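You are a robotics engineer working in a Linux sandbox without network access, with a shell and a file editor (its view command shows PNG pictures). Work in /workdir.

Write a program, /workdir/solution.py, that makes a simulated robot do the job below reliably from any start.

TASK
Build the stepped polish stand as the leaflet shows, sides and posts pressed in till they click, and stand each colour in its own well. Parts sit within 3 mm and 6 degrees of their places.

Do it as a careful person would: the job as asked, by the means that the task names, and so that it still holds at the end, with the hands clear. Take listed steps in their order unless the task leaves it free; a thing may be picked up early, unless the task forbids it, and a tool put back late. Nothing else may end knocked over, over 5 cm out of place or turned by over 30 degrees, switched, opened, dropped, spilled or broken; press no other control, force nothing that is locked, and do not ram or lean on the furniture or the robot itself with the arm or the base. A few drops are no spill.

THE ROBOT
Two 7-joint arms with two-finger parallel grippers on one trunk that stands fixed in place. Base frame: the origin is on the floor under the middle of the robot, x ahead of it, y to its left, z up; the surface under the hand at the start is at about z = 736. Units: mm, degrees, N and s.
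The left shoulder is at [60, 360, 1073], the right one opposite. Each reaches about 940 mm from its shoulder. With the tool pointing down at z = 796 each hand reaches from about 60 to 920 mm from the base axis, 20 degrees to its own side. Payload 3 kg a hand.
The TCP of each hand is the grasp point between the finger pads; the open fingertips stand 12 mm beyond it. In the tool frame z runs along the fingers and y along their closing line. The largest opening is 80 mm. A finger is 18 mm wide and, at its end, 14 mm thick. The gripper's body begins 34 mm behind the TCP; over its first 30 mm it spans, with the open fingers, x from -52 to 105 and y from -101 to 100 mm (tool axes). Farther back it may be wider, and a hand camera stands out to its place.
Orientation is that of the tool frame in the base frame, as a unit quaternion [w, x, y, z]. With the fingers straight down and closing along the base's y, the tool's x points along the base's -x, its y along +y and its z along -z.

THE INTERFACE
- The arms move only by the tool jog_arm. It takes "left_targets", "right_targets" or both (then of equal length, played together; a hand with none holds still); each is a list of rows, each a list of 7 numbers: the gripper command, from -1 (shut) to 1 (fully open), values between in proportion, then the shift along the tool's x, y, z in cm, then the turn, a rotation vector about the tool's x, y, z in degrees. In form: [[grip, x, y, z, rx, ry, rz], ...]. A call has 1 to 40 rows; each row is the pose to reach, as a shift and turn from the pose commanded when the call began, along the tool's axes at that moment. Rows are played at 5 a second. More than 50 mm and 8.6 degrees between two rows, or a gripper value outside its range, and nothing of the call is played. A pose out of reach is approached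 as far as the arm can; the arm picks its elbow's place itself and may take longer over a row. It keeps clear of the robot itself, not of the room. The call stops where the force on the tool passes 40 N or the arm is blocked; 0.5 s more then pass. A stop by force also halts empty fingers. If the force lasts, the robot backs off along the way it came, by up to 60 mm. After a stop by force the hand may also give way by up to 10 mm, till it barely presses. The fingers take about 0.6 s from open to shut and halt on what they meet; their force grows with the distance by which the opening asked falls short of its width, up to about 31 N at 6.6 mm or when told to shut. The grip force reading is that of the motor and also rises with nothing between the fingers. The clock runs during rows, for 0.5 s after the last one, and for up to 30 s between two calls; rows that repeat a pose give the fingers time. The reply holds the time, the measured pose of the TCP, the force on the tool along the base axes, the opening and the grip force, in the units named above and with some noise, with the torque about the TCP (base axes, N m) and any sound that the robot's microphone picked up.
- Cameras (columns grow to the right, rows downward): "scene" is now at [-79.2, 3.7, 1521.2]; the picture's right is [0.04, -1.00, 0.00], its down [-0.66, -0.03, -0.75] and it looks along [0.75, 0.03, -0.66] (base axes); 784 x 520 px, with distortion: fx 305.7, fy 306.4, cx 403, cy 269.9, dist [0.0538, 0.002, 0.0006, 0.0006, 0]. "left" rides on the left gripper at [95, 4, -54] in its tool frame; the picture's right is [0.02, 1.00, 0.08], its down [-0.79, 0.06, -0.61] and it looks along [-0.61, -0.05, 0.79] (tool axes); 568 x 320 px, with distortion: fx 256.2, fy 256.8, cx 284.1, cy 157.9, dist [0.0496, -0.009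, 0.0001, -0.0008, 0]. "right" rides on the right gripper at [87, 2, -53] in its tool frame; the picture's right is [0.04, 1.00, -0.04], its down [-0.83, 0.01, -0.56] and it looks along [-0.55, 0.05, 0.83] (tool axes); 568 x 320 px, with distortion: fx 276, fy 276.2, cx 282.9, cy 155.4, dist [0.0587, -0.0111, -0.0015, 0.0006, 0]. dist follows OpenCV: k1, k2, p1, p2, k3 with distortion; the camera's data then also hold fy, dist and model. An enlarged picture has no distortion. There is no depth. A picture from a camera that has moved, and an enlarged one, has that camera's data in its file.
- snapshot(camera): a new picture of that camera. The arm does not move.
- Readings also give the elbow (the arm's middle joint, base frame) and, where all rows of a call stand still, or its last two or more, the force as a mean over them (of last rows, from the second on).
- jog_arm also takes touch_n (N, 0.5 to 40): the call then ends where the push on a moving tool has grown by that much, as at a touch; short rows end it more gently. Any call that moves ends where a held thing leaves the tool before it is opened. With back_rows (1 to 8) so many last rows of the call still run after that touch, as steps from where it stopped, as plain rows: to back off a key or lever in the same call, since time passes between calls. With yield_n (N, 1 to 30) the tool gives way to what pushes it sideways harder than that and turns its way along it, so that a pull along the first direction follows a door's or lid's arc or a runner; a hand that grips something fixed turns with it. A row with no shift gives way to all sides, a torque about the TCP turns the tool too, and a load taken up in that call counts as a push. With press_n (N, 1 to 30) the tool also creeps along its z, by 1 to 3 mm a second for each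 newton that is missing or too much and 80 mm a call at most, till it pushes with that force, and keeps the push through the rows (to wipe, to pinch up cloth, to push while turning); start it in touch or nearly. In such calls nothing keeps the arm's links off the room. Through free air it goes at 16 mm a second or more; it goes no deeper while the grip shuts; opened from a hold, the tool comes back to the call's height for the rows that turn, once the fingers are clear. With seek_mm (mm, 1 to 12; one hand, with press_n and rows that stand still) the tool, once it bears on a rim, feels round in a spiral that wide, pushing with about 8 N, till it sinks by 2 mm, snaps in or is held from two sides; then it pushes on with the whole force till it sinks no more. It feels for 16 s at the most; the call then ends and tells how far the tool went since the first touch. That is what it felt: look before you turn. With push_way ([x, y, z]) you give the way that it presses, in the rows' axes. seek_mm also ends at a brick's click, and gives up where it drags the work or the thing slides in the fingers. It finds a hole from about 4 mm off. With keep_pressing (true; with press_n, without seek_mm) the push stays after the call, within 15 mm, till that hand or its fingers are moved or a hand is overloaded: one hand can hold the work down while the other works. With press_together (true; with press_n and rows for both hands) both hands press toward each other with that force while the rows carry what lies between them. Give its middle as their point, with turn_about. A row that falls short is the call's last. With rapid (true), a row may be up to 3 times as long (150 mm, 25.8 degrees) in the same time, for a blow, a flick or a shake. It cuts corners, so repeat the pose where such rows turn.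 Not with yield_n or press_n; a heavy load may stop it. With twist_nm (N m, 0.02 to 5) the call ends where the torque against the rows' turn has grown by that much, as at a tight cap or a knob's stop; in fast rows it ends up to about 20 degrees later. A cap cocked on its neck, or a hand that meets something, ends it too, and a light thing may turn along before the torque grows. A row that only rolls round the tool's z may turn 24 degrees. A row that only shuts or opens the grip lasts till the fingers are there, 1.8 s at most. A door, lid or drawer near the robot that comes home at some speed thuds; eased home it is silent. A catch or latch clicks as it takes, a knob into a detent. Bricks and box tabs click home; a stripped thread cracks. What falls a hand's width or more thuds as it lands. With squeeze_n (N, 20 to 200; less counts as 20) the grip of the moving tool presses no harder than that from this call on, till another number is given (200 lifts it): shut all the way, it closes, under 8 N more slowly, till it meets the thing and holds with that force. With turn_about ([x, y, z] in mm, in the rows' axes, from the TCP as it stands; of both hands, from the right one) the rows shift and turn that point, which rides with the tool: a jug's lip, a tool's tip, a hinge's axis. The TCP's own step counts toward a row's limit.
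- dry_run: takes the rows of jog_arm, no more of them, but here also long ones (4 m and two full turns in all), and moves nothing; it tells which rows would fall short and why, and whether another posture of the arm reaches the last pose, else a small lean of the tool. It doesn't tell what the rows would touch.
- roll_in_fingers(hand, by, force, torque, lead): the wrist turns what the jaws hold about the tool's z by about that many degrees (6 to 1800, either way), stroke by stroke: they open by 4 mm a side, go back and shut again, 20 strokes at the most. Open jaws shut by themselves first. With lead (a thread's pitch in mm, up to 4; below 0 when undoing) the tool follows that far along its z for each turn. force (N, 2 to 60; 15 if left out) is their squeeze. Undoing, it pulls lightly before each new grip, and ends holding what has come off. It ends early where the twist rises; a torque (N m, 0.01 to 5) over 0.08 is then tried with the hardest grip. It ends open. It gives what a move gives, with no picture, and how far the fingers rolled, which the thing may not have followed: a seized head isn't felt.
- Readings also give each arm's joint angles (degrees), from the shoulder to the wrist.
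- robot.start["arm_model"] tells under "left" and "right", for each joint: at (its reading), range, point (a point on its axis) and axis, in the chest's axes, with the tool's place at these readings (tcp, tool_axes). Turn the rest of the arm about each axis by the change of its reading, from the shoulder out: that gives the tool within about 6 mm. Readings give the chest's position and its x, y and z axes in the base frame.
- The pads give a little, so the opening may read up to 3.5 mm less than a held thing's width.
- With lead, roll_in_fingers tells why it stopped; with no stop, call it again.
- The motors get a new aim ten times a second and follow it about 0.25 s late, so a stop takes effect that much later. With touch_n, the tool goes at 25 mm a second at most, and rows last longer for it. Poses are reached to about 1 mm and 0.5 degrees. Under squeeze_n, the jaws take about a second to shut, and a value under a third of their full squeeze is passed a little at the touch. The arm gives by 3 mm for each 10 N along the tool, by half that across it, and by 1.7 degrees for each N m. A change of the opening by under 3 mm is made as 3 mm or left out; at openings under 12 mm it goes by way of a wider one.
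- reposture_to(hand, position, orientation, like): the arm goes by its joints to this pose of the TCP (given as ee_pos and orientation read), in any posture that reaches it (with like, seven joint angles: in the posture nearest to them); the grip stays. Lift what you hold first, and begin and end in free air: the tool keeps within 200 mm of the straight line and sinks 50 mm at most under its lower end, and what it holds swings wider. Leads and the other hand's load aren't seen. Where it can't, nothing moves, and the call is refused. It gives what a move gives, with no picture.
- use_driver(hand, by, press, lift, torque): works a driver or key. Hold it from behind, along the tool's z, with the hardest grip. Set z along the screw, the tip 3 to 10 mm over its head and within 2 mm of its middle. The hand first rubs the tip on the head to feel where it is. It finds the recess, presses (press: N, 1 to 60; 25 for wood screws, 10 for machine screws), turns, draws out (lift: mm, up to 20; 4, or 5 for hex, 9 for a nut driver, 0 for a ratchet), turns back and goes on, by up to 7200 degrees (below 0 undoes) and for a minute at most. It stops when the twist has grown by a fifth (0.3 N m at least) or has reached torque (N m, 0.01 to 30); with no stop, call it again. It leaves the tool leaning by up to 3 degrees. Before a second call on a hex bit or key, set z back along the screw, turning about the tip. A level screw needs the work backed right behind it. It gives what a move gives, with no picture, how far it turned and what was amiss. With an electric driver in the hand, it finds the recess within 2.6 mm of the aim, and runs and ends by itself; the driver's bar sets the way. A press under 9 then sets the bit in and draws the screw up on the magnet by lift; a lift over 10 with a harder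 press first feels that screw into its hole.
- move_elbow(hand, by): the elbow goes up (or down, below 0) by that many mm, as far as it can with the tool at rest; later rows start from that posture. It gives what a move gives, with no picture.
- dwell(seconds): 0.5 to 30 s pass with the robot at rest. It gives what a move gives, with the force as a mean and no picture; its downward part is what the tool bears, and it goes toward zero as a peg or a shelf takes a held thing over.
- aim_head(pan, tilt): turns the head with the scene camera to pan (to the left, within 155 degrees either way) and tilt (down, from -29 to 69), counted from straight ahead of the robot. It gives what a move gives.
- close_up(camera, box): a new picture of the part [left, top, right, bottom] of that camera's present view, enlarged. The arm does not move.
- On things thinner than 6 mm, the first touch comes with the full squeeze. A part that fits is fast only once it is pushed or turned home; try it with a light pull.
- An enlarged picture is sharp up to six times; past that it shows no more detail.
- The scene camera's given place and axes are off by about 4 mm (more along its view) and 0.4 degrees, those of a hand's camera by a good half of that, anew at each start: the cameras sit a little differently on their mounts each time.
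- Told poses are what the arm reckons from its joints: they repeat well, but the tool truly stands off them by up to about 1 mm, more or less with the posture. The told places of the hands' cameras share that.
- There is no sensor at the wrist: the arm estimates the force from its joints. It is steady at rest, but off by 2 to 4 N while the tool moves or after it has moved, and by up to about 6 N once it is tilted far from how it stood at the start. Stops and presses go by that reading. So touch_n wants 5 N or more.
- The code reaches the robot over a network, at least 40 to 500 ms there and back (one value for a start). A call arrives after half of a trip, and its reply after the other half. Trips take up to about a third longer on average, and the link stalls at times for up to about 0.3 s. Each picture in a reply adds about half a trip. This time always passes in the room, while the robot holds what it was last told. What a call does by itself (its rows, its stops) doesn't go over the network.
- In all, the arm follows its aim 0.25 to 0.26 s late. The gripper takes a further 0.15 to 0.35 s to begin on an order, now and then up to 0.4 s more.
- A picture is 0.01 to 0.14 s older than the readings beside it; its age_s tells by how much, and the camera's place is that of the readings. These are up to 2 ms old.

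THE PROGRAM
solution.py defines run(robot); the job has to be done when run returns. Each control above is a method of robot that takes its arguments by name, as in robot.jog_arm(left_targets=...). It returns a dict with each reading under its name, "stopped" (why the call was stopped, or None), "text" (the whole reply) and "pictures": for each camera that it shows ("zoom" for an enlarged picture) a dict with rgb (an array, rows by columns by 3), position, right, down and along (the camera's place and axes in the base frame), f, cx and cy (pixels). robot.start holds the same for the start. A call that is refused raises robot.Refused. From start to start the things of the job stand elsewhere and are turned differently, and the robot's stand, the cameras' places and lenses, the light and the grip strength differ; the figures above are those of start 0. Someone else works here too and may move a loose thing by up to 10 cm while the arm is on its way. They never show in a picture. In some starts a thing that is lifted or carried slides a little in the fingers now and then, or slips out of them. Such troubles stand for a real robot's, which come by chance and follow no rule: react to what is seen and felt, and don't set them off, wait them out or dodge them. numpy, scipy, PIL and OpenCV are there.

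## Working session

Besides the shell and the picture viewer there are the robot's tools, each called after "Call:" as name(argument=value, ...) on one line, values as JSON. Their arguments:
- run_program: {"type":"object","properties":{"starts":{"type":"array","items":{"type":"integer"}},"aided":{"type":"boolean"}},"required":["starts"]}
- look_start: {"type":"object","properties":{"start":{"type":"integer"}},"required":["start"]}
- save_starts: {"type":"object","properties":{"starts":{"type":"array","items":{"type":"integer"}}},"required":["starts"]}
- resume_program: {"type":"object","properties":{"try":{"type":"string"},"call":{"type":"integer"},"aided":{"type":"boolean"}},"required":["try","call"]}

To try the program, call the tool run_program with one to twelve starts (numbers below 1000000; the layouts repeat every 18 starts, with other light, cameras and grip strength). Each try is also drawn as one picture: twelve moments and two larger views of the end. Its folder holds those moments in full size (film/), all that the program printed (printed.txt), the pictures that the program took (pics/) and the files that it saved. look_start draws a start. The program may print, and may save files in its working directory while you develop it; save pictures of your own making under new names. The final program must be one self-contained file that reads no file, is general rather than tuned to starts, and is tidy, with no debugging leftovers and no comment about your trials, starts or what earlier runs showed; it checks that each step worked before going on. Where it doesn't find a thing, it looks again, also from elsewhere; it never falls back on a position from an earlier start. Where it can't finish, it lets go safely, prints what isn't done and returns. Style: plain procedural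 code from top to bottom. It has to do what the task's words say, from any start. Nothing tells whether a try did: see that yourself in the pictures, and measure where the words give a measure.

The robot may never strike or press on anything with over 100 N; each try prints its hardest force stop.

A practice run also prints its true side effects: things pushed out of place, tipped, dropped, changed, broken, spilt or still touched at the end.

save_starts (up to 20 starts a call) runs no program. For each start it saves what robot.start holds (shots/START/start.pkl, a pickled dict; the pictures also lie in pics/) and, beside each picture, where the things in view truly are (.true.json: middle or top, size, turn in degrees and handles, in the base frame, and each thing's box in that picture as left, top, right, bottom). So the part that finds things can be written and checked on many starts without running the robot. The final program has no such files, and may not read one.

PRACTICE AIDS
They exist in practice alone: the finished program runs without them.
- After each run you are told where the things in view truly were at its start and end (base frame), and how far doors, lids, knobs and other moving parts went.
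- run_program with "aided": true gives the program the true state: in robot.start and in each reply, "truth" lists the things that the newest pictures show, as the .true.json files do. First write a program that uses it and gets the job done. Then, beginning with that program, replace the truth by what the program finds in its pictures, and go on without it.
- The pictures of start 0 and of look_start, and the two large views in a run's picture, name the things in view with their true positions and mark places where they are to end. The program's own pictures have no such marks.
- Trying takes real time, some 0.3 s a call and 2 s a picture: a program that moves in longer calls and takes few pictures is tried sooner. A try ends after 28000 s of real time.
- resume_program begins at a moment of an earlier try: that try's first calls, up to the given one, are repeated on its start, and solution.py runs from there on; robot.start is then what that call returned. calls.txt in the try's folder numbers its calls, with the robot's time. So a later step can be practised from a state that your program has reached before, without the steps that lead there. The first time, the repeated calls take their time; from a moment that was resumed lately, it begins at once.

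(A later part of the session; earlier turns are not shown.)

```bash
cd /workdir/dev; cat src/b_vision.py
```

```text
# ---------------------------------------------------------------- pictures

DIRECTIONS = 12  # bins for the direction of an edge in a picture


def camera_pose(picture):
    T = shift(picture['position'])
    axes = np.c_[picture['right'], picture['down'], picture['along']]
    T[:3, :3] = Rotation.from_matrix(axes).as_matrix()
    return T


def tool_pose(hand):
    w, x, y, z = job.reply[hand + '_orientation']
    T = shift(job.reply[hand + '_ee_pos'] + job.offset[hand])
    T[:3, :3] = Rotation.from_quat([x, y, z, w]).as_matrix()
    return T


def finger_gap(hand):
    return job.reply[hand + '_finger_gap']


def make_view(camera, picture):
    rgb = np.asarray(picture['rgb'], np.float32)
    hands = [(tool_pose(h), hand_boxes(h, finger_gap(h))[:6 if h == camera else None]) for h in HANDS]
    return Record(camera=camera, rgb=rgb, image=cv2.GaussianBlur(rgb, (0, 0), 0.9),
                  T=shift(job.offset[camera]) @ camera_pose(picture) @ job.correction[camera],
                  focal=(picture['f'], picture.get('fy', picture['f'])),
                  centre=(picture['cx'] - 0.5, picture['cy'] - 0.5), dist=picture.get('dist'),
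                  size=np.array(rgb.shape[1::-1]), hands=hands, edge_distance=None)


def project(view, points):
    """The pixels of points; those behind the camera land far outside the picture."""
    d = (points - view.T[:3, 3]) @ view.T[:3, :3]
    depth = np.maximum(d[..., 2], 1e-3)
    x, y = np.clip(d[..., 0] / depth, -2, 2), np.clip(d[..., 1] / depth, -2, 2)
    if view.dist is not None:
        k1, k2, p1, p2, k3 = view.dist
        r2 = np.minimum(x * x + y * y, 3)
        gain = 1 + r2 * (k1 + r2 * (k2 + r2 * k3))
        x, y = (x * gain + 2 * p1 * x * y + p2 * (r2 + 2 * x * x),
                y * gain + p1 * (r2 + 2 * y * y) + 2 * p2 * x * y)
    return np.stack([x, y], -1) * view.focal + view.centre


def in_picture(view, pixels, border=3):
    return ((pixels > border) & (pixels < view.size - 1 - border)).all(-1)


def cells(view, pixels):
    """Row and column indices for pixels."""
    index = np.clip(np.rint(pixels), 0, view.size - 1).astype(int)
    return index[..., 1], index[..., 0]


def snapshot(camera):
    return make_view(camera, job.robot.snapshot(camera=camera)['pictures'][camera])


def close_up(wide, points):
    """A new picture of that part of an unenlarged view in which the points lie."""
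    pixels = np.clip(project(wide, points), 0, wide.size)
    low, high = pixels.min(0), pixels.max(0)
    half = np.clip(((high - low) / wide.size).max(), 1 / 6, 1) * wide.size / 2
    middle = np.clip((low + high) / 2, half, wide.size - half)
    box = np.rint(np.r_[middle - half, middle + half]).astype(int).tolist()
    reply = job.robot.close_up(camera=wide.camera, box=box)
    return make_view(wide.camera, reply['pictures']['zoom'])


def balanced(view):
    """The picture without its colour cast, which is judged by its greyer pixels."""
    pixels = view.rgb[::4, ::4].reshape(-1, 3) + 1
    pixels = pixels[pixels.mean(1) > np.percentile(pixels.mean(1), 20) - 1]
    cast = np.ones(3)
    for _ in range(3):
        tinge = np.log(pixels / cast).std(1)
        grey = pixels[tinge <= np.percentile(tinge, 40)]
        cast = np.median(grey / grey.mean(1, keepdims=True), 0)
    return cv2.GaussianBlur((view.rgb / cast).astype(np.float32), (0, 0), 0.8)


def tint_mask(view, tint):
    hue, saturation, value = cv2.split(cv2.cvtColor(balanced(view), cv2.COLOR_RGB2HSV))
    middle, width = {'wood': (36, 22), 'pink': (335, 24)}[tint]
    return (abs(wrapped(hue - middle)) < width) & (saturation > 0.24) & (value > 18)


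def edge_distance(view):
    """For each direction, every pixel's distance to the nearest edge that runs that way."""
    if view.edge_distance is None:
        lifted = np.sqrt((view.image + 8) * 255)
        gx, gy = (cv2.Sobel(lifted, cv2.CV_32F, *order) for order in ((1, 0), (0, 1)))
        channel = (gx * gx + gy * gy).argmax(2)[..., None]
        gx, gy = (np.take_along_axis(g, channel, 2)[..., 0] for g in (gx, gy))
        least = max(14, 3 * np.percentile(np.hypot(gx, gy), 35))
        edges = cv2.Canny(gx.astype(np.int16), gy.astype(np.int16), least, 1.5 * least,
                          L2gradient=True) > 0
        direction = np.degrees(np.arctan2(gx, -gy))
        maps = []
        for k in range(DIRECTIONS):
            alike = abs(wrapped(2 * direction - 360 * k / DIRECTIONS)) < 400 / DIRECTIONS
            maps.append(cv2.distanceTransform(np.uint8(~(edges & alike)), cv2.DIST_L2, 3))
        view.edge_distance = np.array(maps)
    return view.edge_distance


# ---------------------------------------------------------------- matching shapes to pictures

def outline(kind, poses, view, every=1):
    """The edge samples of a shape at each pose: points, directions, and which face the camera."""
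    edges, size = SHAPES[kind].edges[::every], size_of(kind)
    R, origin = poses[:, :3, :3], poses[:, None, :3, 3]
    sight = unit((view.T[:3, 3] - origin) @ R - edges[:, :3] * size)
    points = (edges[:, :3] + edges[:, 12:] * unit(np.cross(edges[:, 3:6], sight))) * size
    facing = np.maximum((sight * edges[:, 6:9]).sum(-1), (sight * edges[:, 9:12]).sum(-1)) > 0.06
    facing = (facing | (edges[:, 12] != 0)) & (abs((sight * edges[:, 3:6]).sum(-1)) < 0.99)
    back = R.transpose(0, 2, 1)
    return points @ back + origin, edges[:, 3:6] @ back, facing


def hidden(points, view, part):
    """Which of a part's points lie behind a hand, another part or the part itself."""
    blocks = view.hands + [(p.T, boxes_of(p.kind)) for p in job.parts
                           if p is not part and not p.kind == part.kind == 'base']
    if part.kind == 'side':
        blocks.append((part.T, boxes_of('side') + [[0.4], [-0.4]]))
    result = np.zeros(len(points), bool)
    for T, boxes in blocks:
        eye = apply(inverse(T), view.T[:3, 3])
        rays = apply(inverse(T), points) - eye + 1e-9
        reach = (boxes[:, :, None] - eye) / rays
        enter, leave = reach.min(1).max(-1), reach.max(1).min(-1)
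        short = 1 - 2 / np.linalg.norm(rays, axis=1)
        result |= ((enter < leave) & (enter > 0) & (enter < short)).any(0)
    return result


def likeness(kind, poses, view, slack, every=1):
    """For each pose, the share of the shape's edges that the picture has within slack mm."""
    result = []
    for batch in np.array_split(poses, len(poses) // 1500 + 1):
        points, along, facing = outline(kind, batch, view, every)
        pixels = project(view, points)
        run = project(view, points + along) - pixels
        way = np.rint(np.arctan2(run[..., 1], run[..., 0]) * DIRECTIONS / np.pi).astype(int)
        off = edge_distance(view)[(way % DIRECTIONS, *cells(view, pixels))]
        allowed = 1.5 + slack * view.focal[0] / np.linalg.norm(points - view.T[:3, 3], axis=-1)
        match = np.where(in_picture(view, pixels), np.clip(1 - (off / allowed) ** 2, 0, 1), 0.3)
        result.append((match * facing).sum(1) / np.maximum(facing.sum(1), 1))
    return np.concatenate(result)


def measure(part, view, reach):
    """How far the picture's edges lie from the part's visible edge samples, across them.

    Gives the samples, the directions across, the offsets in mm (nan where the picture has no
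    edge within reach) and the size of a pixel at each sample.
    """
    points, along, facing = (a[0] for a in outline(part.kind, part.T[None], view))
    seen = facing & in_picture(view, project(view, points))
    seen[seen] = ~hidden(points[seen], view, part)
    points, along = points[seen], along[seen]
    across = unit(np.cross(along, points - view.T[:3, 3]))
    pixel = (points - view.T[:3, 3]) @ view.T[:3, 2] / view.focal[0]
    if not len(points):
        return points, across, pixel, pixel
    width = np.maximum(reach / pixel, 2)[:, None]
    steps = np.arange(-int(width.max()) - 2, int(width.max()) + 2.1, 0.5)
    probes = points[:, None] + (across * pixel[:, None])[:, None] * steps[:, None]
    profile = 0
    for side in (-1, 0, 1):
        at = project(view, probes + side * (along * pixel[:, None])[:, None]).astype(np.float32)
        profile += cv2.remap(view.image, at, None, cv2.INTER_CUBIC, None, cv2.BORDER_REPLICATE) / 3
    profile *= np.sqrt(64 / (abs(profile).mean(1, keepdims=True) + 8))
    slope = np.linalg.norm(profile[:, 2:] - profile[:, :-2], axis=2)
    before, here, after, steps = slope[:, :-2], slope[:, 1:-1], slope[:, 2:], steps[2:-2]
    peaks = (here > before) & (here >= after) & (here > 3) & (abs(steps) <= width)
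    merit = peaks * np.sqrt(here) * np.exp(-(steps / width) ** 2)
    best = np.arange(len(points)), merit.argmax(1)
    bend = np.minimum(before[best] - 2 * here[best] + after[best], -1e-6)
    offset = (steps[best[1]] + 0.25 * (before[best] - after[best]) / bend) * pixel
    return points, across, np.where(peaks.any(1), offset, np.nan), pixel


def weighted_edges(part, view, reach):
    """The edges that were found, each weighted by how sharp and how credible it is."""
    points, across, offset, pixel = measure(part, view, reach)
    weight = 1 / np.hypot(1.2 * pixel, 0.3) / np.hypot(1, offset / np.hypot(0.5 * pixel, reach / 4))
    found = np.isfinite(offset)
    return points[found], (across * weight[:, None])[found], (offset * weight)[found]


def step_effect(frame, points, across):
    """How a step in that frame moves the points across their edges."""
    moments = np.radians(np.cross(points - frame[:3, 3], across))
    return np.c_[across @ frame[:3, :3], moments @ frame[:3, :3]]


def edges_confirmed(parts, views, blind=0 * Z):
    """How many of the parts' edge samples the pictures confirm, and how many they could show.

    A sample counts the less, the more its edge lies across the blind direction.
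    """
    hits = shown = 0
    for part, view in itertools.product(parts, views):
        _, across, offset, pixel = measure(part, view, 0.8)
        weight = np.sqrt(1.001 - (across @ blind) ** 2)
        hits += weight[abs(np.nan_to_num(offset, nan=9)) < np.hypot(0.8 * pixel, 0.4)].sum()
        shown += weight.sum()
    return hits, shown


def support(parts, views, blind=0 * Z):
    hits, shown = edges_confirmed(parts, views, blind)
    return hits / (shown + 4)


def refuted(parts, views, share=0.5):
    """Whether clearly less than that share of the parts' visible edges is in the pictures."""
    hits, shown = edges_confirmed(parts, views)
    return hits + 4 < share * shown


def fit(parts, views, frame, spread, reaches=(3, 2, 1.2, 0.8, 0.8)):
    """Move the parts as one until their edges lie on those of the pictures; gives the support.

    spread tells how far they may well be off, as a step in the given frame.
    """
    starts, step, spread = [part.T for part in parts], np.zeros(6), np.array(spread, float)
    for reach in reaches:
        A, b = [np.eye(6)], [-step]
        for part, view in itertools.product(parts, views):
            points, across, offset = weighted_edges(part, view, reach)
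            A.append(step_effect(frame, points, across) * spread)
            b.append(offset)
        step += np.linalg.lstsq(np.vstack(A), np.concatenate(b), rcond=None)[0]
        for part, start in zip(parts, starts):
            part.T = frame @ from_step(step * spread) @ inverse(frame) @ start
    return support(parts, views)


def fit_on_mat(parts, views, reaches=(3, 2, 1.2, 0.8, 0.8), rise=0.0):
    middle = points_of(parts[0].kind, parts[0].T).mean(0)
    return fit(parts, views, shift(middle), (3, 3, rise, 0, 0, 5), reaches)


def carry_along(parts, T):
    """Give the first of the parts that pose; the others go with it."""
    change = T @ inverse(parts[0].T)
    for part in parts:
        part.T = change @ part.T


def refit(parts, views, rise=0.0):
    """Fit known parts anew, as one; they may stand some millimetres off. Gives the support."""
    kind, known, results = parts[0].kind, parts[0].T, []
    near = shifted(known, (7.5, 7.5, 0), 1.5)
    others = (T for view in views if in_picture(view, project(view, points_of(kind, known))).any()
              for T in best_poses(kind, near, view, 1.2, 3))
    for start in itertools.chain([known], others):
        carry_along(parts, start)
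        score = fit_on_mat(parts, views, rise=rise)
        results.append((score - 0.01 * apart(known, parts[0].T)[0], parts[0].T))
        if score > 0.85:
            break
    score, T = max(results, key=lambda result: result[0])
    carry_along(parts, T)
    return score


def is_gone(part, views):
    """Whether a loose part has left its place; the head's camera follows a small, clear shift."""
    known = part.T
    score, gone = refit([part], views), refuted([part], views)
    if views[0].camera in HANDS or score < 0.7 or apart(known, part.T)[0] < 2.5:
        part.T = known
    if gone or part.T is not known: note('   weak' if gone else '   follow', part.kind, known[:3, 3], score, (part.T - known)[:3, 3])
    return gone


def shifted(T, spans, spacing):
    """The pose, shifted to all points of a grid that spans so far each way."""
    offsets = grid(*(np.arange(-span, span + 0.1, spacing) for span in spans))
    poses = np.tile(T, (len(offsets), 1, 1))
    poses[:, :3, 3] += offsets
    return poses


def adjust(parts, sights):
    """Refine the stand's pose, the kit's size and the errors of cameras and arms, all at once.

    parts are those of the stand, the base first. A sight holds a view, the parts that it shows,
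    and the shift that it alone needs to match them, with that shift's spread. job.doubt is the
    covariance of all the values, and is carried on from one call to the next.
    """
    base, count = parts[0], len(job.doubt)
    spread = block_diag(np.linalg.cholesky(job.doubt), *(np.diag(s.spread) for s in sights))
    total = np.concatenate([np.zeros(count)] + [s.shift / s.spread for s in sights])
    for sight in sights:
        sight.view.T = shift(sight.shift) @ sight.view.T
    for reach in (1.5, 1.5, 1.2, 0.8, 0.8):
        A, b = [np.eye(len(total))], [-total]
        for i, sight in enumerate(sights):
            edges = [weighted_edges(part, sight.view, reach) for part in sight.parts]
            points, across, offset = map(np.concatenate, zip(*edges))
            c, rows = 7 + 9 * CAMERAS.index(sight.view.camera), np.zeros((len(points), len(total)))
            if sight.parts[0] is base:
                rows[:, :6] = step_effect(base.T, points, across)
                rows[:, 6] = ((points - base.T[:3, 3]) * across).sum(1)
                rows[:, c + 6:c + 9] = -across
            rows[:, c:c + 6] = -step_effect(sight.view.T, points, across)
            rows[:, count + 3 * i:count + 3 * i + 3] = -across
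            A.append(rows @ spread)
            b.append(offset)
        A = np.vstack(A)
        step = np.linalg.solve(A.T @ A, A.T @ np.concatenate(b))
        total += step
        step = spread @ step
        carry_along(parts, base.T @ from_step(step[:6]))
        job.scale *= 1 + step[6]
        for part in parts:
            part.T = shift(step[6] * (part.T - base.T)[:3, 3]) @ part.T
        errors = dict(zip(CAMERAS, step[7:count].reshape(-1, 9)))
        for camera, error in errors.items():
            job.correction[camera] = job.correction[camera] @ from_step(error[:6])
            job.offset[camera] = job.offset[camera] + error[6:]
            if camera in HANDS:
                job.aim[camera] = shift(error[6:]) @ job.aim[camera]
        for sight, own in zip(sights, step[count:].reshape(-1, 3)):
            error, sight.shift = errors[sight.view.camera], sight.shift + own
            sight.view.T = shift(own + error[6:]) @ sight.view.T @ from_step(error[:6])
    job.doubt = (spread @ np.linalg.solve(A.T @ A, spread.T))[:count, :count]


def first_sight(part, view, spacing, spans, spread):
    """A sight of a part that may lie so far from where the view is thought to show it."""
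    near = shifted(part.T, spans, spacing)
    seen = new_part(part.kind, best_poses(part.kind, near, view, spacing, 1)[0])
    fit([seen], [view], seen.T, (4, 4, 4, 0, 0, 1), (0.75 * spacing, 1.5, 1, 0.8))
    return Record(parts=[part], view=view, shift=(part.T - seen.T)[:3, 3], spread=[spread] * 3)


def calibrate(base, views):
    """Calibrate on views of the base; a hand's camera is also matched to its own finger pads."""
    head = [4, 4, 9, 0.6, 0.6, 0.6, 0.01, 0.01, 0.01]
    hand = [2.2, 2.2, 3.5, 0.25, 0.25, 0.25, 0.6, 0.6, 0.6]
    job.doubt = np.diag(np.square([50, 50, 30, 0.001, 0.001, 10, 0.05] + head + hand + hand))
    sights = [first_sight(base, view, 5, (75, 75, 25), 0.3) for view in views]
    for view in views:
        if view.camera in HANDS:
            mount = job.mount[view.camera] @ job.correction[view.camera]
            in_tool = Record(**dict(vars(view), T=mount, hands=[]))
            sights.append(first_sight(new_part('pads', np.eye(4)), in_tool, 1.3, (9, 9, 9), 0.3))
    adjust([base], sights)
    return min(support([base], [view]) for view in views)


# ---------------------------------------------------------------- finding parts on the mat

def resting_poses(kind, fallen):
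    """The ways a part can rest, with its middle over the origin."""
    tips = [np.eye(4)]
    if fallen:
        tips = {'side': [turn(X, 90), turn(X, -90)], 'post': [turn(X, 90), turn(Y, 90)],
                'sign': [turn(Y, 90), turn(Y, -90)], 'bottle': [turn(Y, 90)],
                'ledge': [turn(Y, 90), turn(Y, 180)]}[kind]
    poses = []
    for tip in tips:
        points = points_of(kind, tip)
        middle = (points.min(0) + points.max(0)) / 2
        rest = shift(-middle[0], -middle[1], -points[:, 2].min()) @ tip
        if kind == 'bottle' and not fallen:
            return [rest]
        step = min(15, np.degrees(8 / np.ptp(points[:, :2], axis=0).max()))
        span = 180 if kind in ('post', 'ledge') and not fallen else 360
        poses += [turn(Z, yaw) @ rest for yaw in np.arange(0, span, step)]
    return poses


def tinted_poses(kind, view, spots, rests):
    """The poses, of all rests at all spots, at which the picture has the part's tint."""
    tint, core = SHAPES[kind].tint, SHAPES[kind].core * size_of(kind)
    mask = tint and tint_mask(view, tint)
    poses = []
    for rest in rests:
        left, misses = spots, np.zeros(len(spots))
        for point in core:
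            pixels = project(view, left + apply(rest, point))
            misses = misses + ~(mask[cells(view, pixels)] & in_picture(view, pixels))
            left, misses = left[misses <= len(core) / 4], misses[misses <= len(core) / 4]
        batch = np.tile(rest, (len(left), 1, 1))
        batch[:, :3, 3] += left
        poses.append(batch)
    return np.concatenate(poses)


def best_poses(kind, poses, view, slack, count):
    """The poses that match the picture best, no two of them much alike."""
    every = max(1, len(SHAPES[kind].edges) // 45)
    if len(poses) > 3000:
        poses = poses[np.argsort(-likeness(kind, poses, view, slack, every))[:3000]]
    poses = poses[np.argsort(-likeness(kind, poses, view, slack))]
    chosen = []
    while len(poses) and len(chosen) < count:
        chosen.append(poses[0])
        change = abs(poses - poses[0])
        poses = poses[(change[:, :3, 3].max(1) > 2 * slack) | (change[:, :3, :3].max((1, 2)) > 0.4)]
    return chosen


def overlaps(part):
    points = points_of(part.kind, part.T)
    return any(gap_to(boxes_of(other.kind), apply(inverse(other.T), points)) < -3.5
               or gap_to(boxes_of(other.kind), apply(inverse(other.T), points.mean(0)[None])) < 2
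               for other in job.parts if other is not part)


def free_spots(xs, ys):
    """A grid of places on the table or the base, given in the mat's frame, that no part covers."""
    spots = apply(job.mat, grid(xs, ys, [0]))
    for part in job.parts:
        local = apply(inverse(part.T), spots + 4 * Z)
        covered = np.any([((local > low) & (local < high)).all(1)
                          for low, high in boxes_of(part.kind)], 0)
        if part is job.base:
            spots[covered] += BASE_TOP * job.scale * Z
        else:
            spots = spots[~covered]
    return spots


def find(kind, views, wanted, fallen):
    """Add up to so many loose parts of that kind to the known ones, the clearest first."""
    spacing = 2.5 if kind in ('bottle', 'post') and not fallen else 3.5
    spots = free_spots(np.arange(-270, 220, spacing), np.arange(-520, 520, spacing))
    guesses = []
    for view in views:
        shown = spots[in_picture(view, project(view, spots + 30 * Z))]
        shown = shown[np.linalg.norm(shown - view.T[:3, 3], axis=1) < 2.3 * view.focal[0]]
        poses = tinted_poses(kind, view, shown, resting_poses(kind, fallen))
        guesses += [new_part(kind, T) for T in best_poses(kind, poses, view, spacing, 10 + 2 * wanted)]
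    guesses = [g for g in guesses if not overlaps(g) and fit_on_mat([g], views, (3, 2, 1.2)) > 0.3]
    for _ in range(wanted):
        scores = [fit_on_mat([g], views, (0.8,)) for g in guesses]
        if max(scores, default=0) < 0.55:
            break
        job.parts.append(guesses.pop(int(np.argmax(scores))))
        guesses = [g for g in guesses if not overlaps(g)]


def find_base(wide):
    """The base, roughly, and a close picture of it; its height is yet to be measured."""
    spots = grid(np.arange(250, 1000, 8), np.arange(-800, 800, 8), [745])
    spots = spots[abs(np.hypot(spots[:, 0], spots[:, 1]) - 720) < 280]
    poses = tinted_poses('base', wide, spots, [turn(Z, yaw) for yaw in range(-70, 71, 4)])
    for T in best_poses('base', poses, wide, 8, 2):
        view = close_up(wide, apply(T, grid((-135, 135), (-160, 160), [10])))
        near = grid(*[np.arange(-15, 16, 3)] * 2, [0], [0], [0], np.arange(-6, 7, 2))
        near = np.array([T @ from_step(step) for step in near])
        results = []
        for job.scale in np.arange(0.89, 1.08, 0.015):
            base = new_part('base', best_poses('base', near, view, 3, 1)[0])
            results.append((fit_on_mat([base], [view]), job.scale, base))
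        score, job.scale, base = max(results, key=lambda result: result[0])
        if score > 0.55:
            return base, view
    return None, None


def find_leaflet(view):
    spots = apply(job.mat, grid(np.arange(110, 330, 6), np.arange(-260, 261, 6), [-3]))
    yaw = bearing(job.mat[:3, 0])
    rests = [turn(Z, yaw + off) @ turn(Y, 30) for off in range(-30, 31, 3)]
    poses = best_poses('leaflet', tinted_poses('leaflet', view, spots, rests), view, 6, 4)
    guesses = [new_part('leaflet', T) for T in poses]
    scores = [fit([g], [view], g.T, (8, 8, 1, 0.3, 2, 4), (8, 6, 4, 2, 1.2)) for g in guesses]
    return guesses[int(np.argmax(scores))] if max(scores) > 0.35 else None
```

```bash
cd /workdir/dev; cat src/c_motion.py src/d_survey.py
```

```text
# ---------------------------------------------------------------- the arms: reach and room

SHOULDER = {'left': np.array([60.0, 360, 1073]), 'right': np.array([60.0, -360, 1073])}
OWN_SIDE = {'left': 1, 'right': -1}
OTHER = {'left': 'right', 'right': 'left'}
DOWN = turn(Y, 180)
AMPLE = 25  # more room than this is not looked for


class Setback(Exception):
    """A step did not go as planned; it may be tried again."""


def wrist_of(hand, T):
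    """Where the last link ends, and where the wrist is when it points at the shoulder."""
    link = T[:3, 3] - 207 * T[:3, 2]
    inward = SHOULDER[hand] - link
    return link, link + 88 * unit(inward - (inward @ T[:3, 2]) * T[:3, 2])


def spare_reach(hand, T):
    return 719 - np.linalg.norm(wrist_of(hand, T)[1] - SHOULDER[hand])


def drawn_in(hand, T, by=0.0):
    """The pose, brought nearer to the shoulder by so much, and further if out of reach."""
    inward = (SHOULDER[hand] - T[:3, 3]) * (1, 1, 0)
    T = shift(np.clip(np.linalg.norm(inward) - 430, 0, by) * unit(inward)) @ T
    return shift(1.1 * max(0, 3 - spare_reach(hand, T)) * unit(inward)) @ T


def attitude(hand, T):
    """The tool's lean from upright, as a rotation vector, and its roll against the arm."""
    lean = unit(np.array([T[1, 2], -T[0, 2], 0])) * np.degrees(np.arccos(np.clip(-T[2, 2], -1, 1)))
    yaw = bearing(-(turn(-lean) @ T)[:3, 0])
    middle = -45 * OWN_SIDE[hand]  # of the last joint's range
    return lean, wrapped(yaw - bearing(T[:3, 3] - SHOULDER[hand]) - middle)


def from_attitude(hand, position, lean, roll):
    yaw = roll + bearing(position - SHOULDER[hand]) - 45 * OWN_SIDE[hand]
    return shift(position) @ turn(lean) @ turn(Z, yaw) @ DOWN


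def wrist_joints(hand, T):
    """The wrist's downward bend, and the last joint's turn from its middle, with the elbow up."""
    reach = wrist_of(hand, T)[1] - SHOULDER[hand]
    length, level = np.linalg.norm(reach), unit(np.cross(Z, reach))
    droop = np.degrees(np.arccos(min(1, (length ** 2 + 393 ** 2 - 327 ** 2) / (786 * length)))) + 12
    bend = np.degrees(np.arcsin(apply(turn(level, droop + 90), reach) @ T[:3, 2] / length))
    forearm = apply(turn(level, droop * min(1, 1.2 - max(0, reach @ T[:3, 2] / length))), reach)
    return bend, wrapped(bearing(-forearm @ T[:3, :3]) + 45 * OWN_SIDE[hand])


def strain(hand, T):
    """How near the arm is to the ends of its range at that pose; inf if beyond them."""
    spare = spare_reach(hand, T)
    if spare < 3:
        return np.inf
    bend, roll = wrist_joints(hand, T)
    if bend < -14 or abs(roll) > 158:
        return np.inf
    return 3 * np.exp(-spare / 20) + (max(0, abs(roll) - 110) / 30) ** 2 + (max(0, 18 - bend) / 18) ** 2


def obstacles(*left_out):
    """Points on all known parts but those given."""
    clouds = [points_of(part.kind, part.T) for part in job.parts if part not in left_out]
    return np.vstack([np.zeros((1, 3))] + clouds)


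def room_for(boxes, T, cloud):
    """The distance from boxes at that pose to the cloud's points and to the mat."""
    local = (cloud - T[:3, 3]) @ T[:3, :3]
    near = ((local > boxes[:, 0].min(0) - AMPLE) & (local < boxes[:, 1].max(0) + AMPLE)).all(1)
    lowest = T[2, 3] + (boxes * T[2, :3]).min(1).sum(1).min()
    return min(AMPLE, gap_to(boxes, local[near]), lowest - job.floor)


def clearance(hand, T, opening, cloud, load=None):
    """The room round the hand, the wrist and the load, which is a kind and its pose in the tool."""
    boxes = hand_boxes(hand, opening)
    boxes[6:] += [[-3], [3]]
    link, wrist = wrist_of(hand, T)
    sideways, forearm = np.cross(T[:3, 2], unit(wrist - link)), unit(SHOULDER[hand] - wrist)
    balls = np.array([link, link - 50 * T[:3, 2]] + [wrist + a * sideways + b * forearm
                                                     for a in (-65, 0, 65) for b in (0, 90)])
    squares = (cloud * cloud).sum(1) - 2 * balls @ cloud.T + (balls * balls).sum(1)[:, None]
    room = min(room_for(boxes, T, cloud),
               min(np.sqrt(abs(squares.min())), balls[:, 2].min() - job.floor) - 62)
    return min(room, room_for(boxes_of(load[0]), T @ load[1], cloud)) if load else room


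def between(A, B, distance, angle):
    """Poses on the straight way from A to B, at most so far apart; A itself is left out."""
    step = step_between(A, B)
    length, bend = apart(A, B)
    count = int(np.ceil(max(length / distance, bend / angle, 0.1)))
    return [A @ from_step(step * k / count) for k in range(1, count + 1)]


def swing(hand, A, B):
    """Poses from A to B that roll the way that the last joint allows."""
    (lean0, roll0), (lean1, roll1) = attitude(hand, A), attitude(hand, B)
    shares = np.linspace(0, 1, int(abs(roll1 - roll0) / 45) + 3)[1:]
    return [from_attitude(hand, A[:3, 3] + k * (B[:3, 3] - A[:3, 3]), lean0 + k * (lean1 - lean0),
                          roll0 + k * (roll1 - roll0)) for k in shares]


def route(hand, A, B, opening, cloud, load=None):
    """A clear way from A to B, up, in, across, out and down, as a list of legs; or None."""
    ends = [(T[:3, 3], clearance(hand, T, opening, cloud, load) - 1.5) for T in (A, B)]
    low = min(A[2, 3], B[2, 3])
    options = itertools.product((0, 35, 70, 110, 150, 200, 260), (0, 70, 160), (0, 70, 160))
    options = sorted(options, key=lambda o: 2 * abs(o[0] - 70 * bool(load)) + o[1] + o[2])
    for wanted, (rise, back_a, back_b) in itertools.product((18, 7), options):
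        a, b = (shift(0, 0, max(0, low + rise - T[2, 3])) @ T for T in (A, B))
        inner_a, inner_b = drawn_in(hand, a, back_a), drawn_in(hand, b, back_b)
        legs = [[drawn_in(hand, a)], [inner_a], swing(hand, inner_a, inner_b),
                [drawn_in(hand, b)], [B]]
        corners = [A] + [T for leg in legs for T in leg]
        poses = (T for P, Q in zip(corners, corners[1:]) for T in between(P, Q, 12, 5))
        if all(clearance(hand, T, opening, cloud, load)
               >= min(wanted, *(room + 0.06 * max(0, np.linalg.norm(T[:3, 3] - at) - 60)
                                for at, room in ends))
               and spare_reach(hand, T) > 2 for T in poses):
            return [leg for before, leg in zip([[A]] + legs, legs)
                    if len(leg) > 1 or apart(before[-1], leg[0])[0] > 0.01]
    return None


# ---------------------------------------------------------------- the arms: moving

def rows_for(hand, poses, opening):
    """The rows that lead through the poses; their turns go on counting past a half turn."""
    rows, before = [], np.zeros(6)
    for T in poses:
        step = step_between(job.aim[hand], T)
        if np.linalg.norm(step[3:] - before[3:]) > 180:
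            step[3:] -= 360 * unit(step[3:])
        rows.append([min(opening / 40 - 1, 1), *(step[:3] / 10).tolist(), *step[3:].tolist()])
        before = step
    return rows


def in_reach(hand, poses):
    try:
        reply = job.robot.dry_run(**{hand + '_targets': rows_for(hand, poses, job.opening[hand])})
    except job.robot.Refused:
        return False
    return 'fall short' not in reply['text']


def feel_grip():
    """Make sure that a held part is still between the fingers, and bring its pose up to date."""
    held = job.held
    if held and abs(finger_gap(held.hand) - held.width) > 3:
        note('LOST', finger_gap(held.hand), held.width)
        job.held = None
        job.parts.remove(held.part)
        raise Setback('the %s is not in the fingers' % held.part.kind)
    if held:
        held.part.T = tool_pose(held.hand) @ inverse(held.T)


def play(hand, poses, opening=None, **options):
    """Run the hand through poses that lie a row apart."""
    if opening is not None:
        job.opening[hand] = float(opening)
    for first in range(0, len(poses), 40):
        batch = poses[first:first + 40]
        rows = rows_for(hand, batch, job.opening[hand])
        job.reply = job.robot.jog_arm(**{hand + '_targets': rows}, **options)
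        for l in job.reply['text'].split('\n'):
            if 'heard' in l and 'snap' not in l: note('HEARD', l)
        job.clicked |= 'snap' in job.reply['text']
        cut_short = job.reply['stopped'] or 'out of reach' in job.reply['text']
        job.aim[hand] = tool_pose(hand) if cut_short else batch[-1]
        feel_grip()
        if cut_short:
            raise Setback(job.reply['stopped'] or 'the %s arm fell short' % hand)


def move(hand, goal, pace=12, opening=None, **options):
    """Go straight to a pose, by so many mm a row."""
    return play(hand, between(job.aim[hand], goal, pace, min(pace * 2, 8)), opening, **options)


def set_fingers(hand, opening):
    play(hand, [job.aim[hand]], opening)


def follow(hand, legs, opening=None):
    poses = [job.aim[hand]]
    for leg in legs:
        for T in leg:
            poses += between(poses[-1], T, 32, 8)
        poses.append(poses[-1])  # a pause, so that the corner is not cut
    play(hand, poses[1:], opening)
    distance, angle = apart(job.aim[hand], tool_pose(hand))
    if distance > 2 or angle > 1:
        job.aim[hand] = tool_pose(hand)
    if distance > 6 or angle > 3:
        raise Setback('the %s hand did not arrive' % hand)


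def travel(hand, goal, opening=None):
    """Take the hand, with what it holds, to a pose in free air."""
    held = job.held if job.held and job.held.hand == hand else None
    width = finger_gap(hand) if opening is None else opening
    legs = route(hand, job.aim[hand], goal, width, obstacles(held and held.part),
                 held and (held.part.kind, inverse(held.T)))
    if legs is None:
        raise Setback('there is no clear way for the %s hand' % hand)
    follow(hand, legs, opening)


def winding(hand):
    """How far the arm is twisted about itself."""
    return max(map(abs, job.reply[hand + '_joint angles'][0:5:2]))


def park(hand):
    """Take the hand out of the other one's way and the head camera's view, and unwind the arm."""
    goal = shift(SHOULDER[hand]) @ turn(Z, job.pan + 10 * OWN_SIDE[hand]) @ shift(490, 0, -10) @ DOWN
    if apart(job.aim[hand], goal)[0] < 8:
        return
    raised = drawn_in(hand, shift((goal - job.aim[hand])[2, 3] * Z) @ job.aim[hand], 100)
    wound_up = winding(hand) > 100
    travel(hand, raised if wound_up else goal)
    if wound_up or winding(hand) > 55:
        x, y, z, w = Rotation.from_matrix(goal[:3, :3]).as_quat().tolist()
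        job.reply = job.robot.reposture_to(hand=hand, position=goal[:3, 3].tolist(),
                                           orientation=[w, x, y, z], like=[0, 0, 0, 130, 0, 55, 0])
        note('REPOSTURE', wound_up)
        job.aim[hand] = tool_pose(hand)


def park_both():
    for hand in sorted(HANDS, key=lambda hand: job.aim[hand][2, 3]):
        park(hand)


def viewpoint(hand, point, roll, height):
    """A pose, that high over a point, from which the hand's camera looks at it."""
    outward = unit((point - SHOULDER[hand]) * (1, 1, 0))
    T = from_attitude(hand, point + height * Z, 18 * np.cross(outward, Z), roll)
    camera = T @ job.mount[hand]
    aimed_at = camera[:3, 3] + camera[:3, 2] * (point[2] - camera[2, 3]) / camera[2, 2]
    return drawn_in(hand, drawn_in(hand, shift(point - aimed_at) @ T), 15)


# ---------------------------------------------------------------- the stand and its places

KIT = {'ledge': 3, 'sign': 1, 'bottle': 12, 'side': 2, 'post': 2}


def leaflet_steps():
    """The places to fill, as one list for each step of the leaflet."""
    def slot(name, kind, *offset, on=None):
        return Record(name=name, kind=kind, offset=np.array(offset, float), on=on, part=None,
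                      colour=None)

    ends, tiers = (('left', 1), ('right', -1)), ('bottom', 'middle', 'top')
    sides = [slot(end + ' side', 'side', GROOVE_X, s * GROOVE_Y, SEAT_FLOOR) for end, s in ends]
    posts = [slot(end + ' post', 'post', SOCKET_X, s * SOCKET_Y, SEAT_FLOOR) for end, s in ends]
    sign = [slot('sign', 'sign', SOCKET_X, 0, SEAT_FLOOR + FORK_FLOOR)]
    ledges = [slot(tier + ' ledge', 'ledge', GROOVE_X + x, 0, SEAT_FLOOR + z)
              for tier, (x, z) in zip(tiers, STEPS)]
    rows = [[slot('bottle %d of the %s' % (k + 1, ledge.name), 'bottle', 0, y, WELL_FLOOR, on=ledge)
             for k, y in enumerate(WELLS_Y)] for ledge in ledges[::-1]]
    return [sides, posts, sign, ledges] + rows


def seat_of(slot):
    return (slot.on.part if slot.on else job.base).T @ shift(slot.offset * job.scale)


def stand():
    return [job.base] + [part for part in job.parts if part.placed]


def loose(kinds=KIT):
    return [part for part in job.parts if part.kind in kinds and not part.placed]


def missing(kind):
    return KIT[kind] - sum(part.kind == kind for part in job.parts)


def empty(slots):
    return [slot for slot in slots if slot.part is None]


def upright(part):
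    return part.T[2, 2] > 0.9


def on_mat(x, y, z=0.0):
    return apply(job.mat, np.array([x, y, z]))


# ---------------------------------------------------------------- getting to know the work

def look_at(hand, point, roll, height):
    park(OTHER[hand])
    travel(hand, viewpoint(hand, point, -roll * OWN_SIDE[hand], height), 80)
    return snapshot(hand)


def get_bearings():
    """Find the base and the leaflet, and calibrate the three cameras on the base."""
    park_both()
    job.parts, job.wide = [], snapshot('scene')
    job.base, view = find_base(job.wide)
    if job.base is None:
        raise Setback('the base was not found')
    job.parts, job.mat = [job.base], job.base.T
    look_at_leaflet()
    views = [look_at(hand, on_mat(0, 0), roll, 240) for hand in HANDS for roll in (115, -75)]
    if calibrate(job.base, [view] + views) < 0.7:
        raise Setback('the pictures of the base do not agree')
    job.mat = job.base.T
    job.grasps = {kind: grasps_of(kind) for kind in KIT}


def colour_of(part, points, views):
    """The colour that the head's camera sees at points of a part; None if they are hidden."""
    for view in views:
        pixels = project(view, points)
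        seen = in_picture(view, pixels) & ~hidden(points, view, part)
        if view.camera == 'scene' and seen.mean() > 0.6:
            return np.median(view.image[cells(view, pixels[seen])], 0)
    return None


def disc(radius):
    return np.vstack([ring(0, 0, share * radius, 10)[:, :3] for share in (0.3, 0.65, 1)])


def look_at_leaflet():
    """Find the leaflet, and note the colour that its view from above shows in each well."""
    park_both()
    view = close_up(job.wide, np.array([on_mat(130, -370), on_mat(130, 370), on_mat(420, 0, 280)]))
    job.parts = [part for part in job.parts if part.kind != 'leaflet']
    leaflet = find_leaflet(view)
    if leaflet is None:
        raise Setback('the leaflet was not found')
    job.parts.append(leaflet)
    for slot in job.slots:
        if slot.on and slot.colour is None and len(job.parts) > 2:
            x, y, _ = (slot.on.offset + slot.offset + disc(5)).T
            slot.colour = colour_of(leaflet, apply(leaflet.T, on_chart(x, y)), [view])


def look_from_head():
    """Close pictures of the mat's middle, right and left, with the hands out of the way."""
    park_both()
    return [close_up(job.wide, apply(job.mat, grid((-185, 100), (y - 170, y + 170), (0, 225))))
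            for y in (0, -270, 270)]


def follow_stand(views):
    """Bring the stand's pose up to date, also if it has been moved."""
    known = job.base.T
    score = refit(stand(), views)
    if score < 0.55:
        near = [shifted(known @ turn(Z, yaw), (120, 120, 0), 5) for yaw in range(-30, 31, 3)]
        carry_along(stand(), best_poses('base', np.concatenate(near), views[0], 5, 1)[0])
        score = refit(stand(), views)
    note('stand from head', score, step_between(known, job.base.T))
    if score < 0.45:
        carry_along(stand(), known)
        raise Setback('the stand was not found')


def is_seated(slot, view):
    """Fit a placed part to the picture, and tell whether that shows it in its seat."""
    part, seat = slot.part, seat_of(slot)
    if part.kind == 'sign':  # it can lie anywhere along its forks
        along = np.array([seat @ shift(0, y, 0) for y in range(-30, 31)])
        seat = best_poses('sign', along, view, 1.2, 1)[0]
    part.T = seat
    score = fit([part], [view], seat, (1, 1, 0.5, 0.5, 0.5, 0.5))
    distance, angle = apart(seat, part.T)
    if view.camera != 'scene' or distance > 1.2 or score < 0.5 or part.kind == 'sign': note('after', score, step_between(seat_of(slot), part.T), view.camera, slot.name)
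    return distance < 2.5 and angle < 5 and not refuted([part], [view], 0.65)


def check_stand(view):
    """Count a part as loose again if neither the head nor a hand sees it in its seat."""
    doubted = [slot for slot in job.slots if slot.part and not is_seated(slot, view)]
    if doubted and not job.held:
        hand = min(HANDS, key=lambda hand: np.linalg.norm(job.base.T[:3, 3] - SHOULDER[hand]))
        view = look_at(hand, job.base.T[:3, 3] + 70 * Z, -45, 210)
        look_at_stand(view)
        for slot in [slot for slot in doubted if not is_seated(slot, view)]:
            note('UNSEATED', slot.name)
            slot.part.placed, slot.part = False, None


def survey():
    """Bring all that is known of the table up to date, and look for what is missing."""
    held = job.held and job.held.part
    views = look_from_head()
    follow_stand(views)
    check_stand(views[0])
    job.parts = [part for part in job.parts
                 if part not in loose() or part is held or not is_gone(part, views)]
    for x, y, roll, fallen in ((0, 270, 30, False), (-60, 130, 90, True), (40, 330, -60, True)):
        if not any(map(missing, KIT)):
            break
        views += [look_at(hand, on_mat(x, y * OWN_SIDE[hand]), roll, 260) for hand in HANDS
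                  if not held or hand != job.held.hand]
        for lying, kind in itertools.product({False, fallen}, KIT):
            if missing(kind):
                find(kind, views, missing(kind), lying)
        note('missing', {kind: missing(kind) for kind in KIT if missing(kind)})
    for bottle in loose(['bottle']):
        if bottle.colour is None and upright(bottle):
            top = apply(bottle.T, (disc(6) + CAP_TOP * Z) * job.scale)
            bottle.colour = colour_of(bottle, top, views)
    job.floor = job.mat[2, 3] - 3


def shades(things):
    """Tinge and lightness of the things' colours, each against that of all; nan if not seen."""
    logs = np.log([[np.nan] * 3 if thing.colour is None else thing.colour + 12 for thing in things])
    logs -= np.nanmean(logs, 0)
    light = logs.mean(1, keepdims=True)
    return np.c_[(logs - light) / np.nanstd(logs - light), light / np.nanstd(light)]


def parts_for(slot):
    """The loose parts that belong in a place."""
    if slot.kind != 'bottle':
        return loose([slot.kind])
    wells, bottles = ([x for x in things if x.kind == 'bottle'] for things in (job.slots, job.parts))
    unlike = np.nan_to_num(((shades(wells)[:, None] - shades(bottles)) ** 2).sum(-1))
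    return [bottles[b] for w, b in zip(*linear_sum_assignment(unlike))
            if wells[w] is slot and not bottles[b].placed]


def begin(robot):
    vars(job).clear()
    job.robot, job.reply, job.pan = robot, robot.start, robot.start['head pan, tilt'][0]
    job.correction = {camera: np.eye(4) for camera in CAMERAS}
    job.offset = {camera: np.zeros(3) for camera in CAMERAS}
    job.aim = {hand: tool_pose(hand) for hand in HANDS}
    job.opening = {hand: 80.0 for hand in HANDS}
    job.mount = {hand: inverse(tool_pose(hand)) @ camera_pose(robot.start['pictures'][hand])
                 for hand in HANDS}
    job.parts, job.scale, job.clicked = [], 1.0, False
    job.held = job.way_back = job.base = job.grasps = None
    job.steps = leaflet_steps()
    job.slots = sum(job.steps, [])
    job.floor = 940  # nothing on the table is taller; it becomes the mat once the parts are known
```

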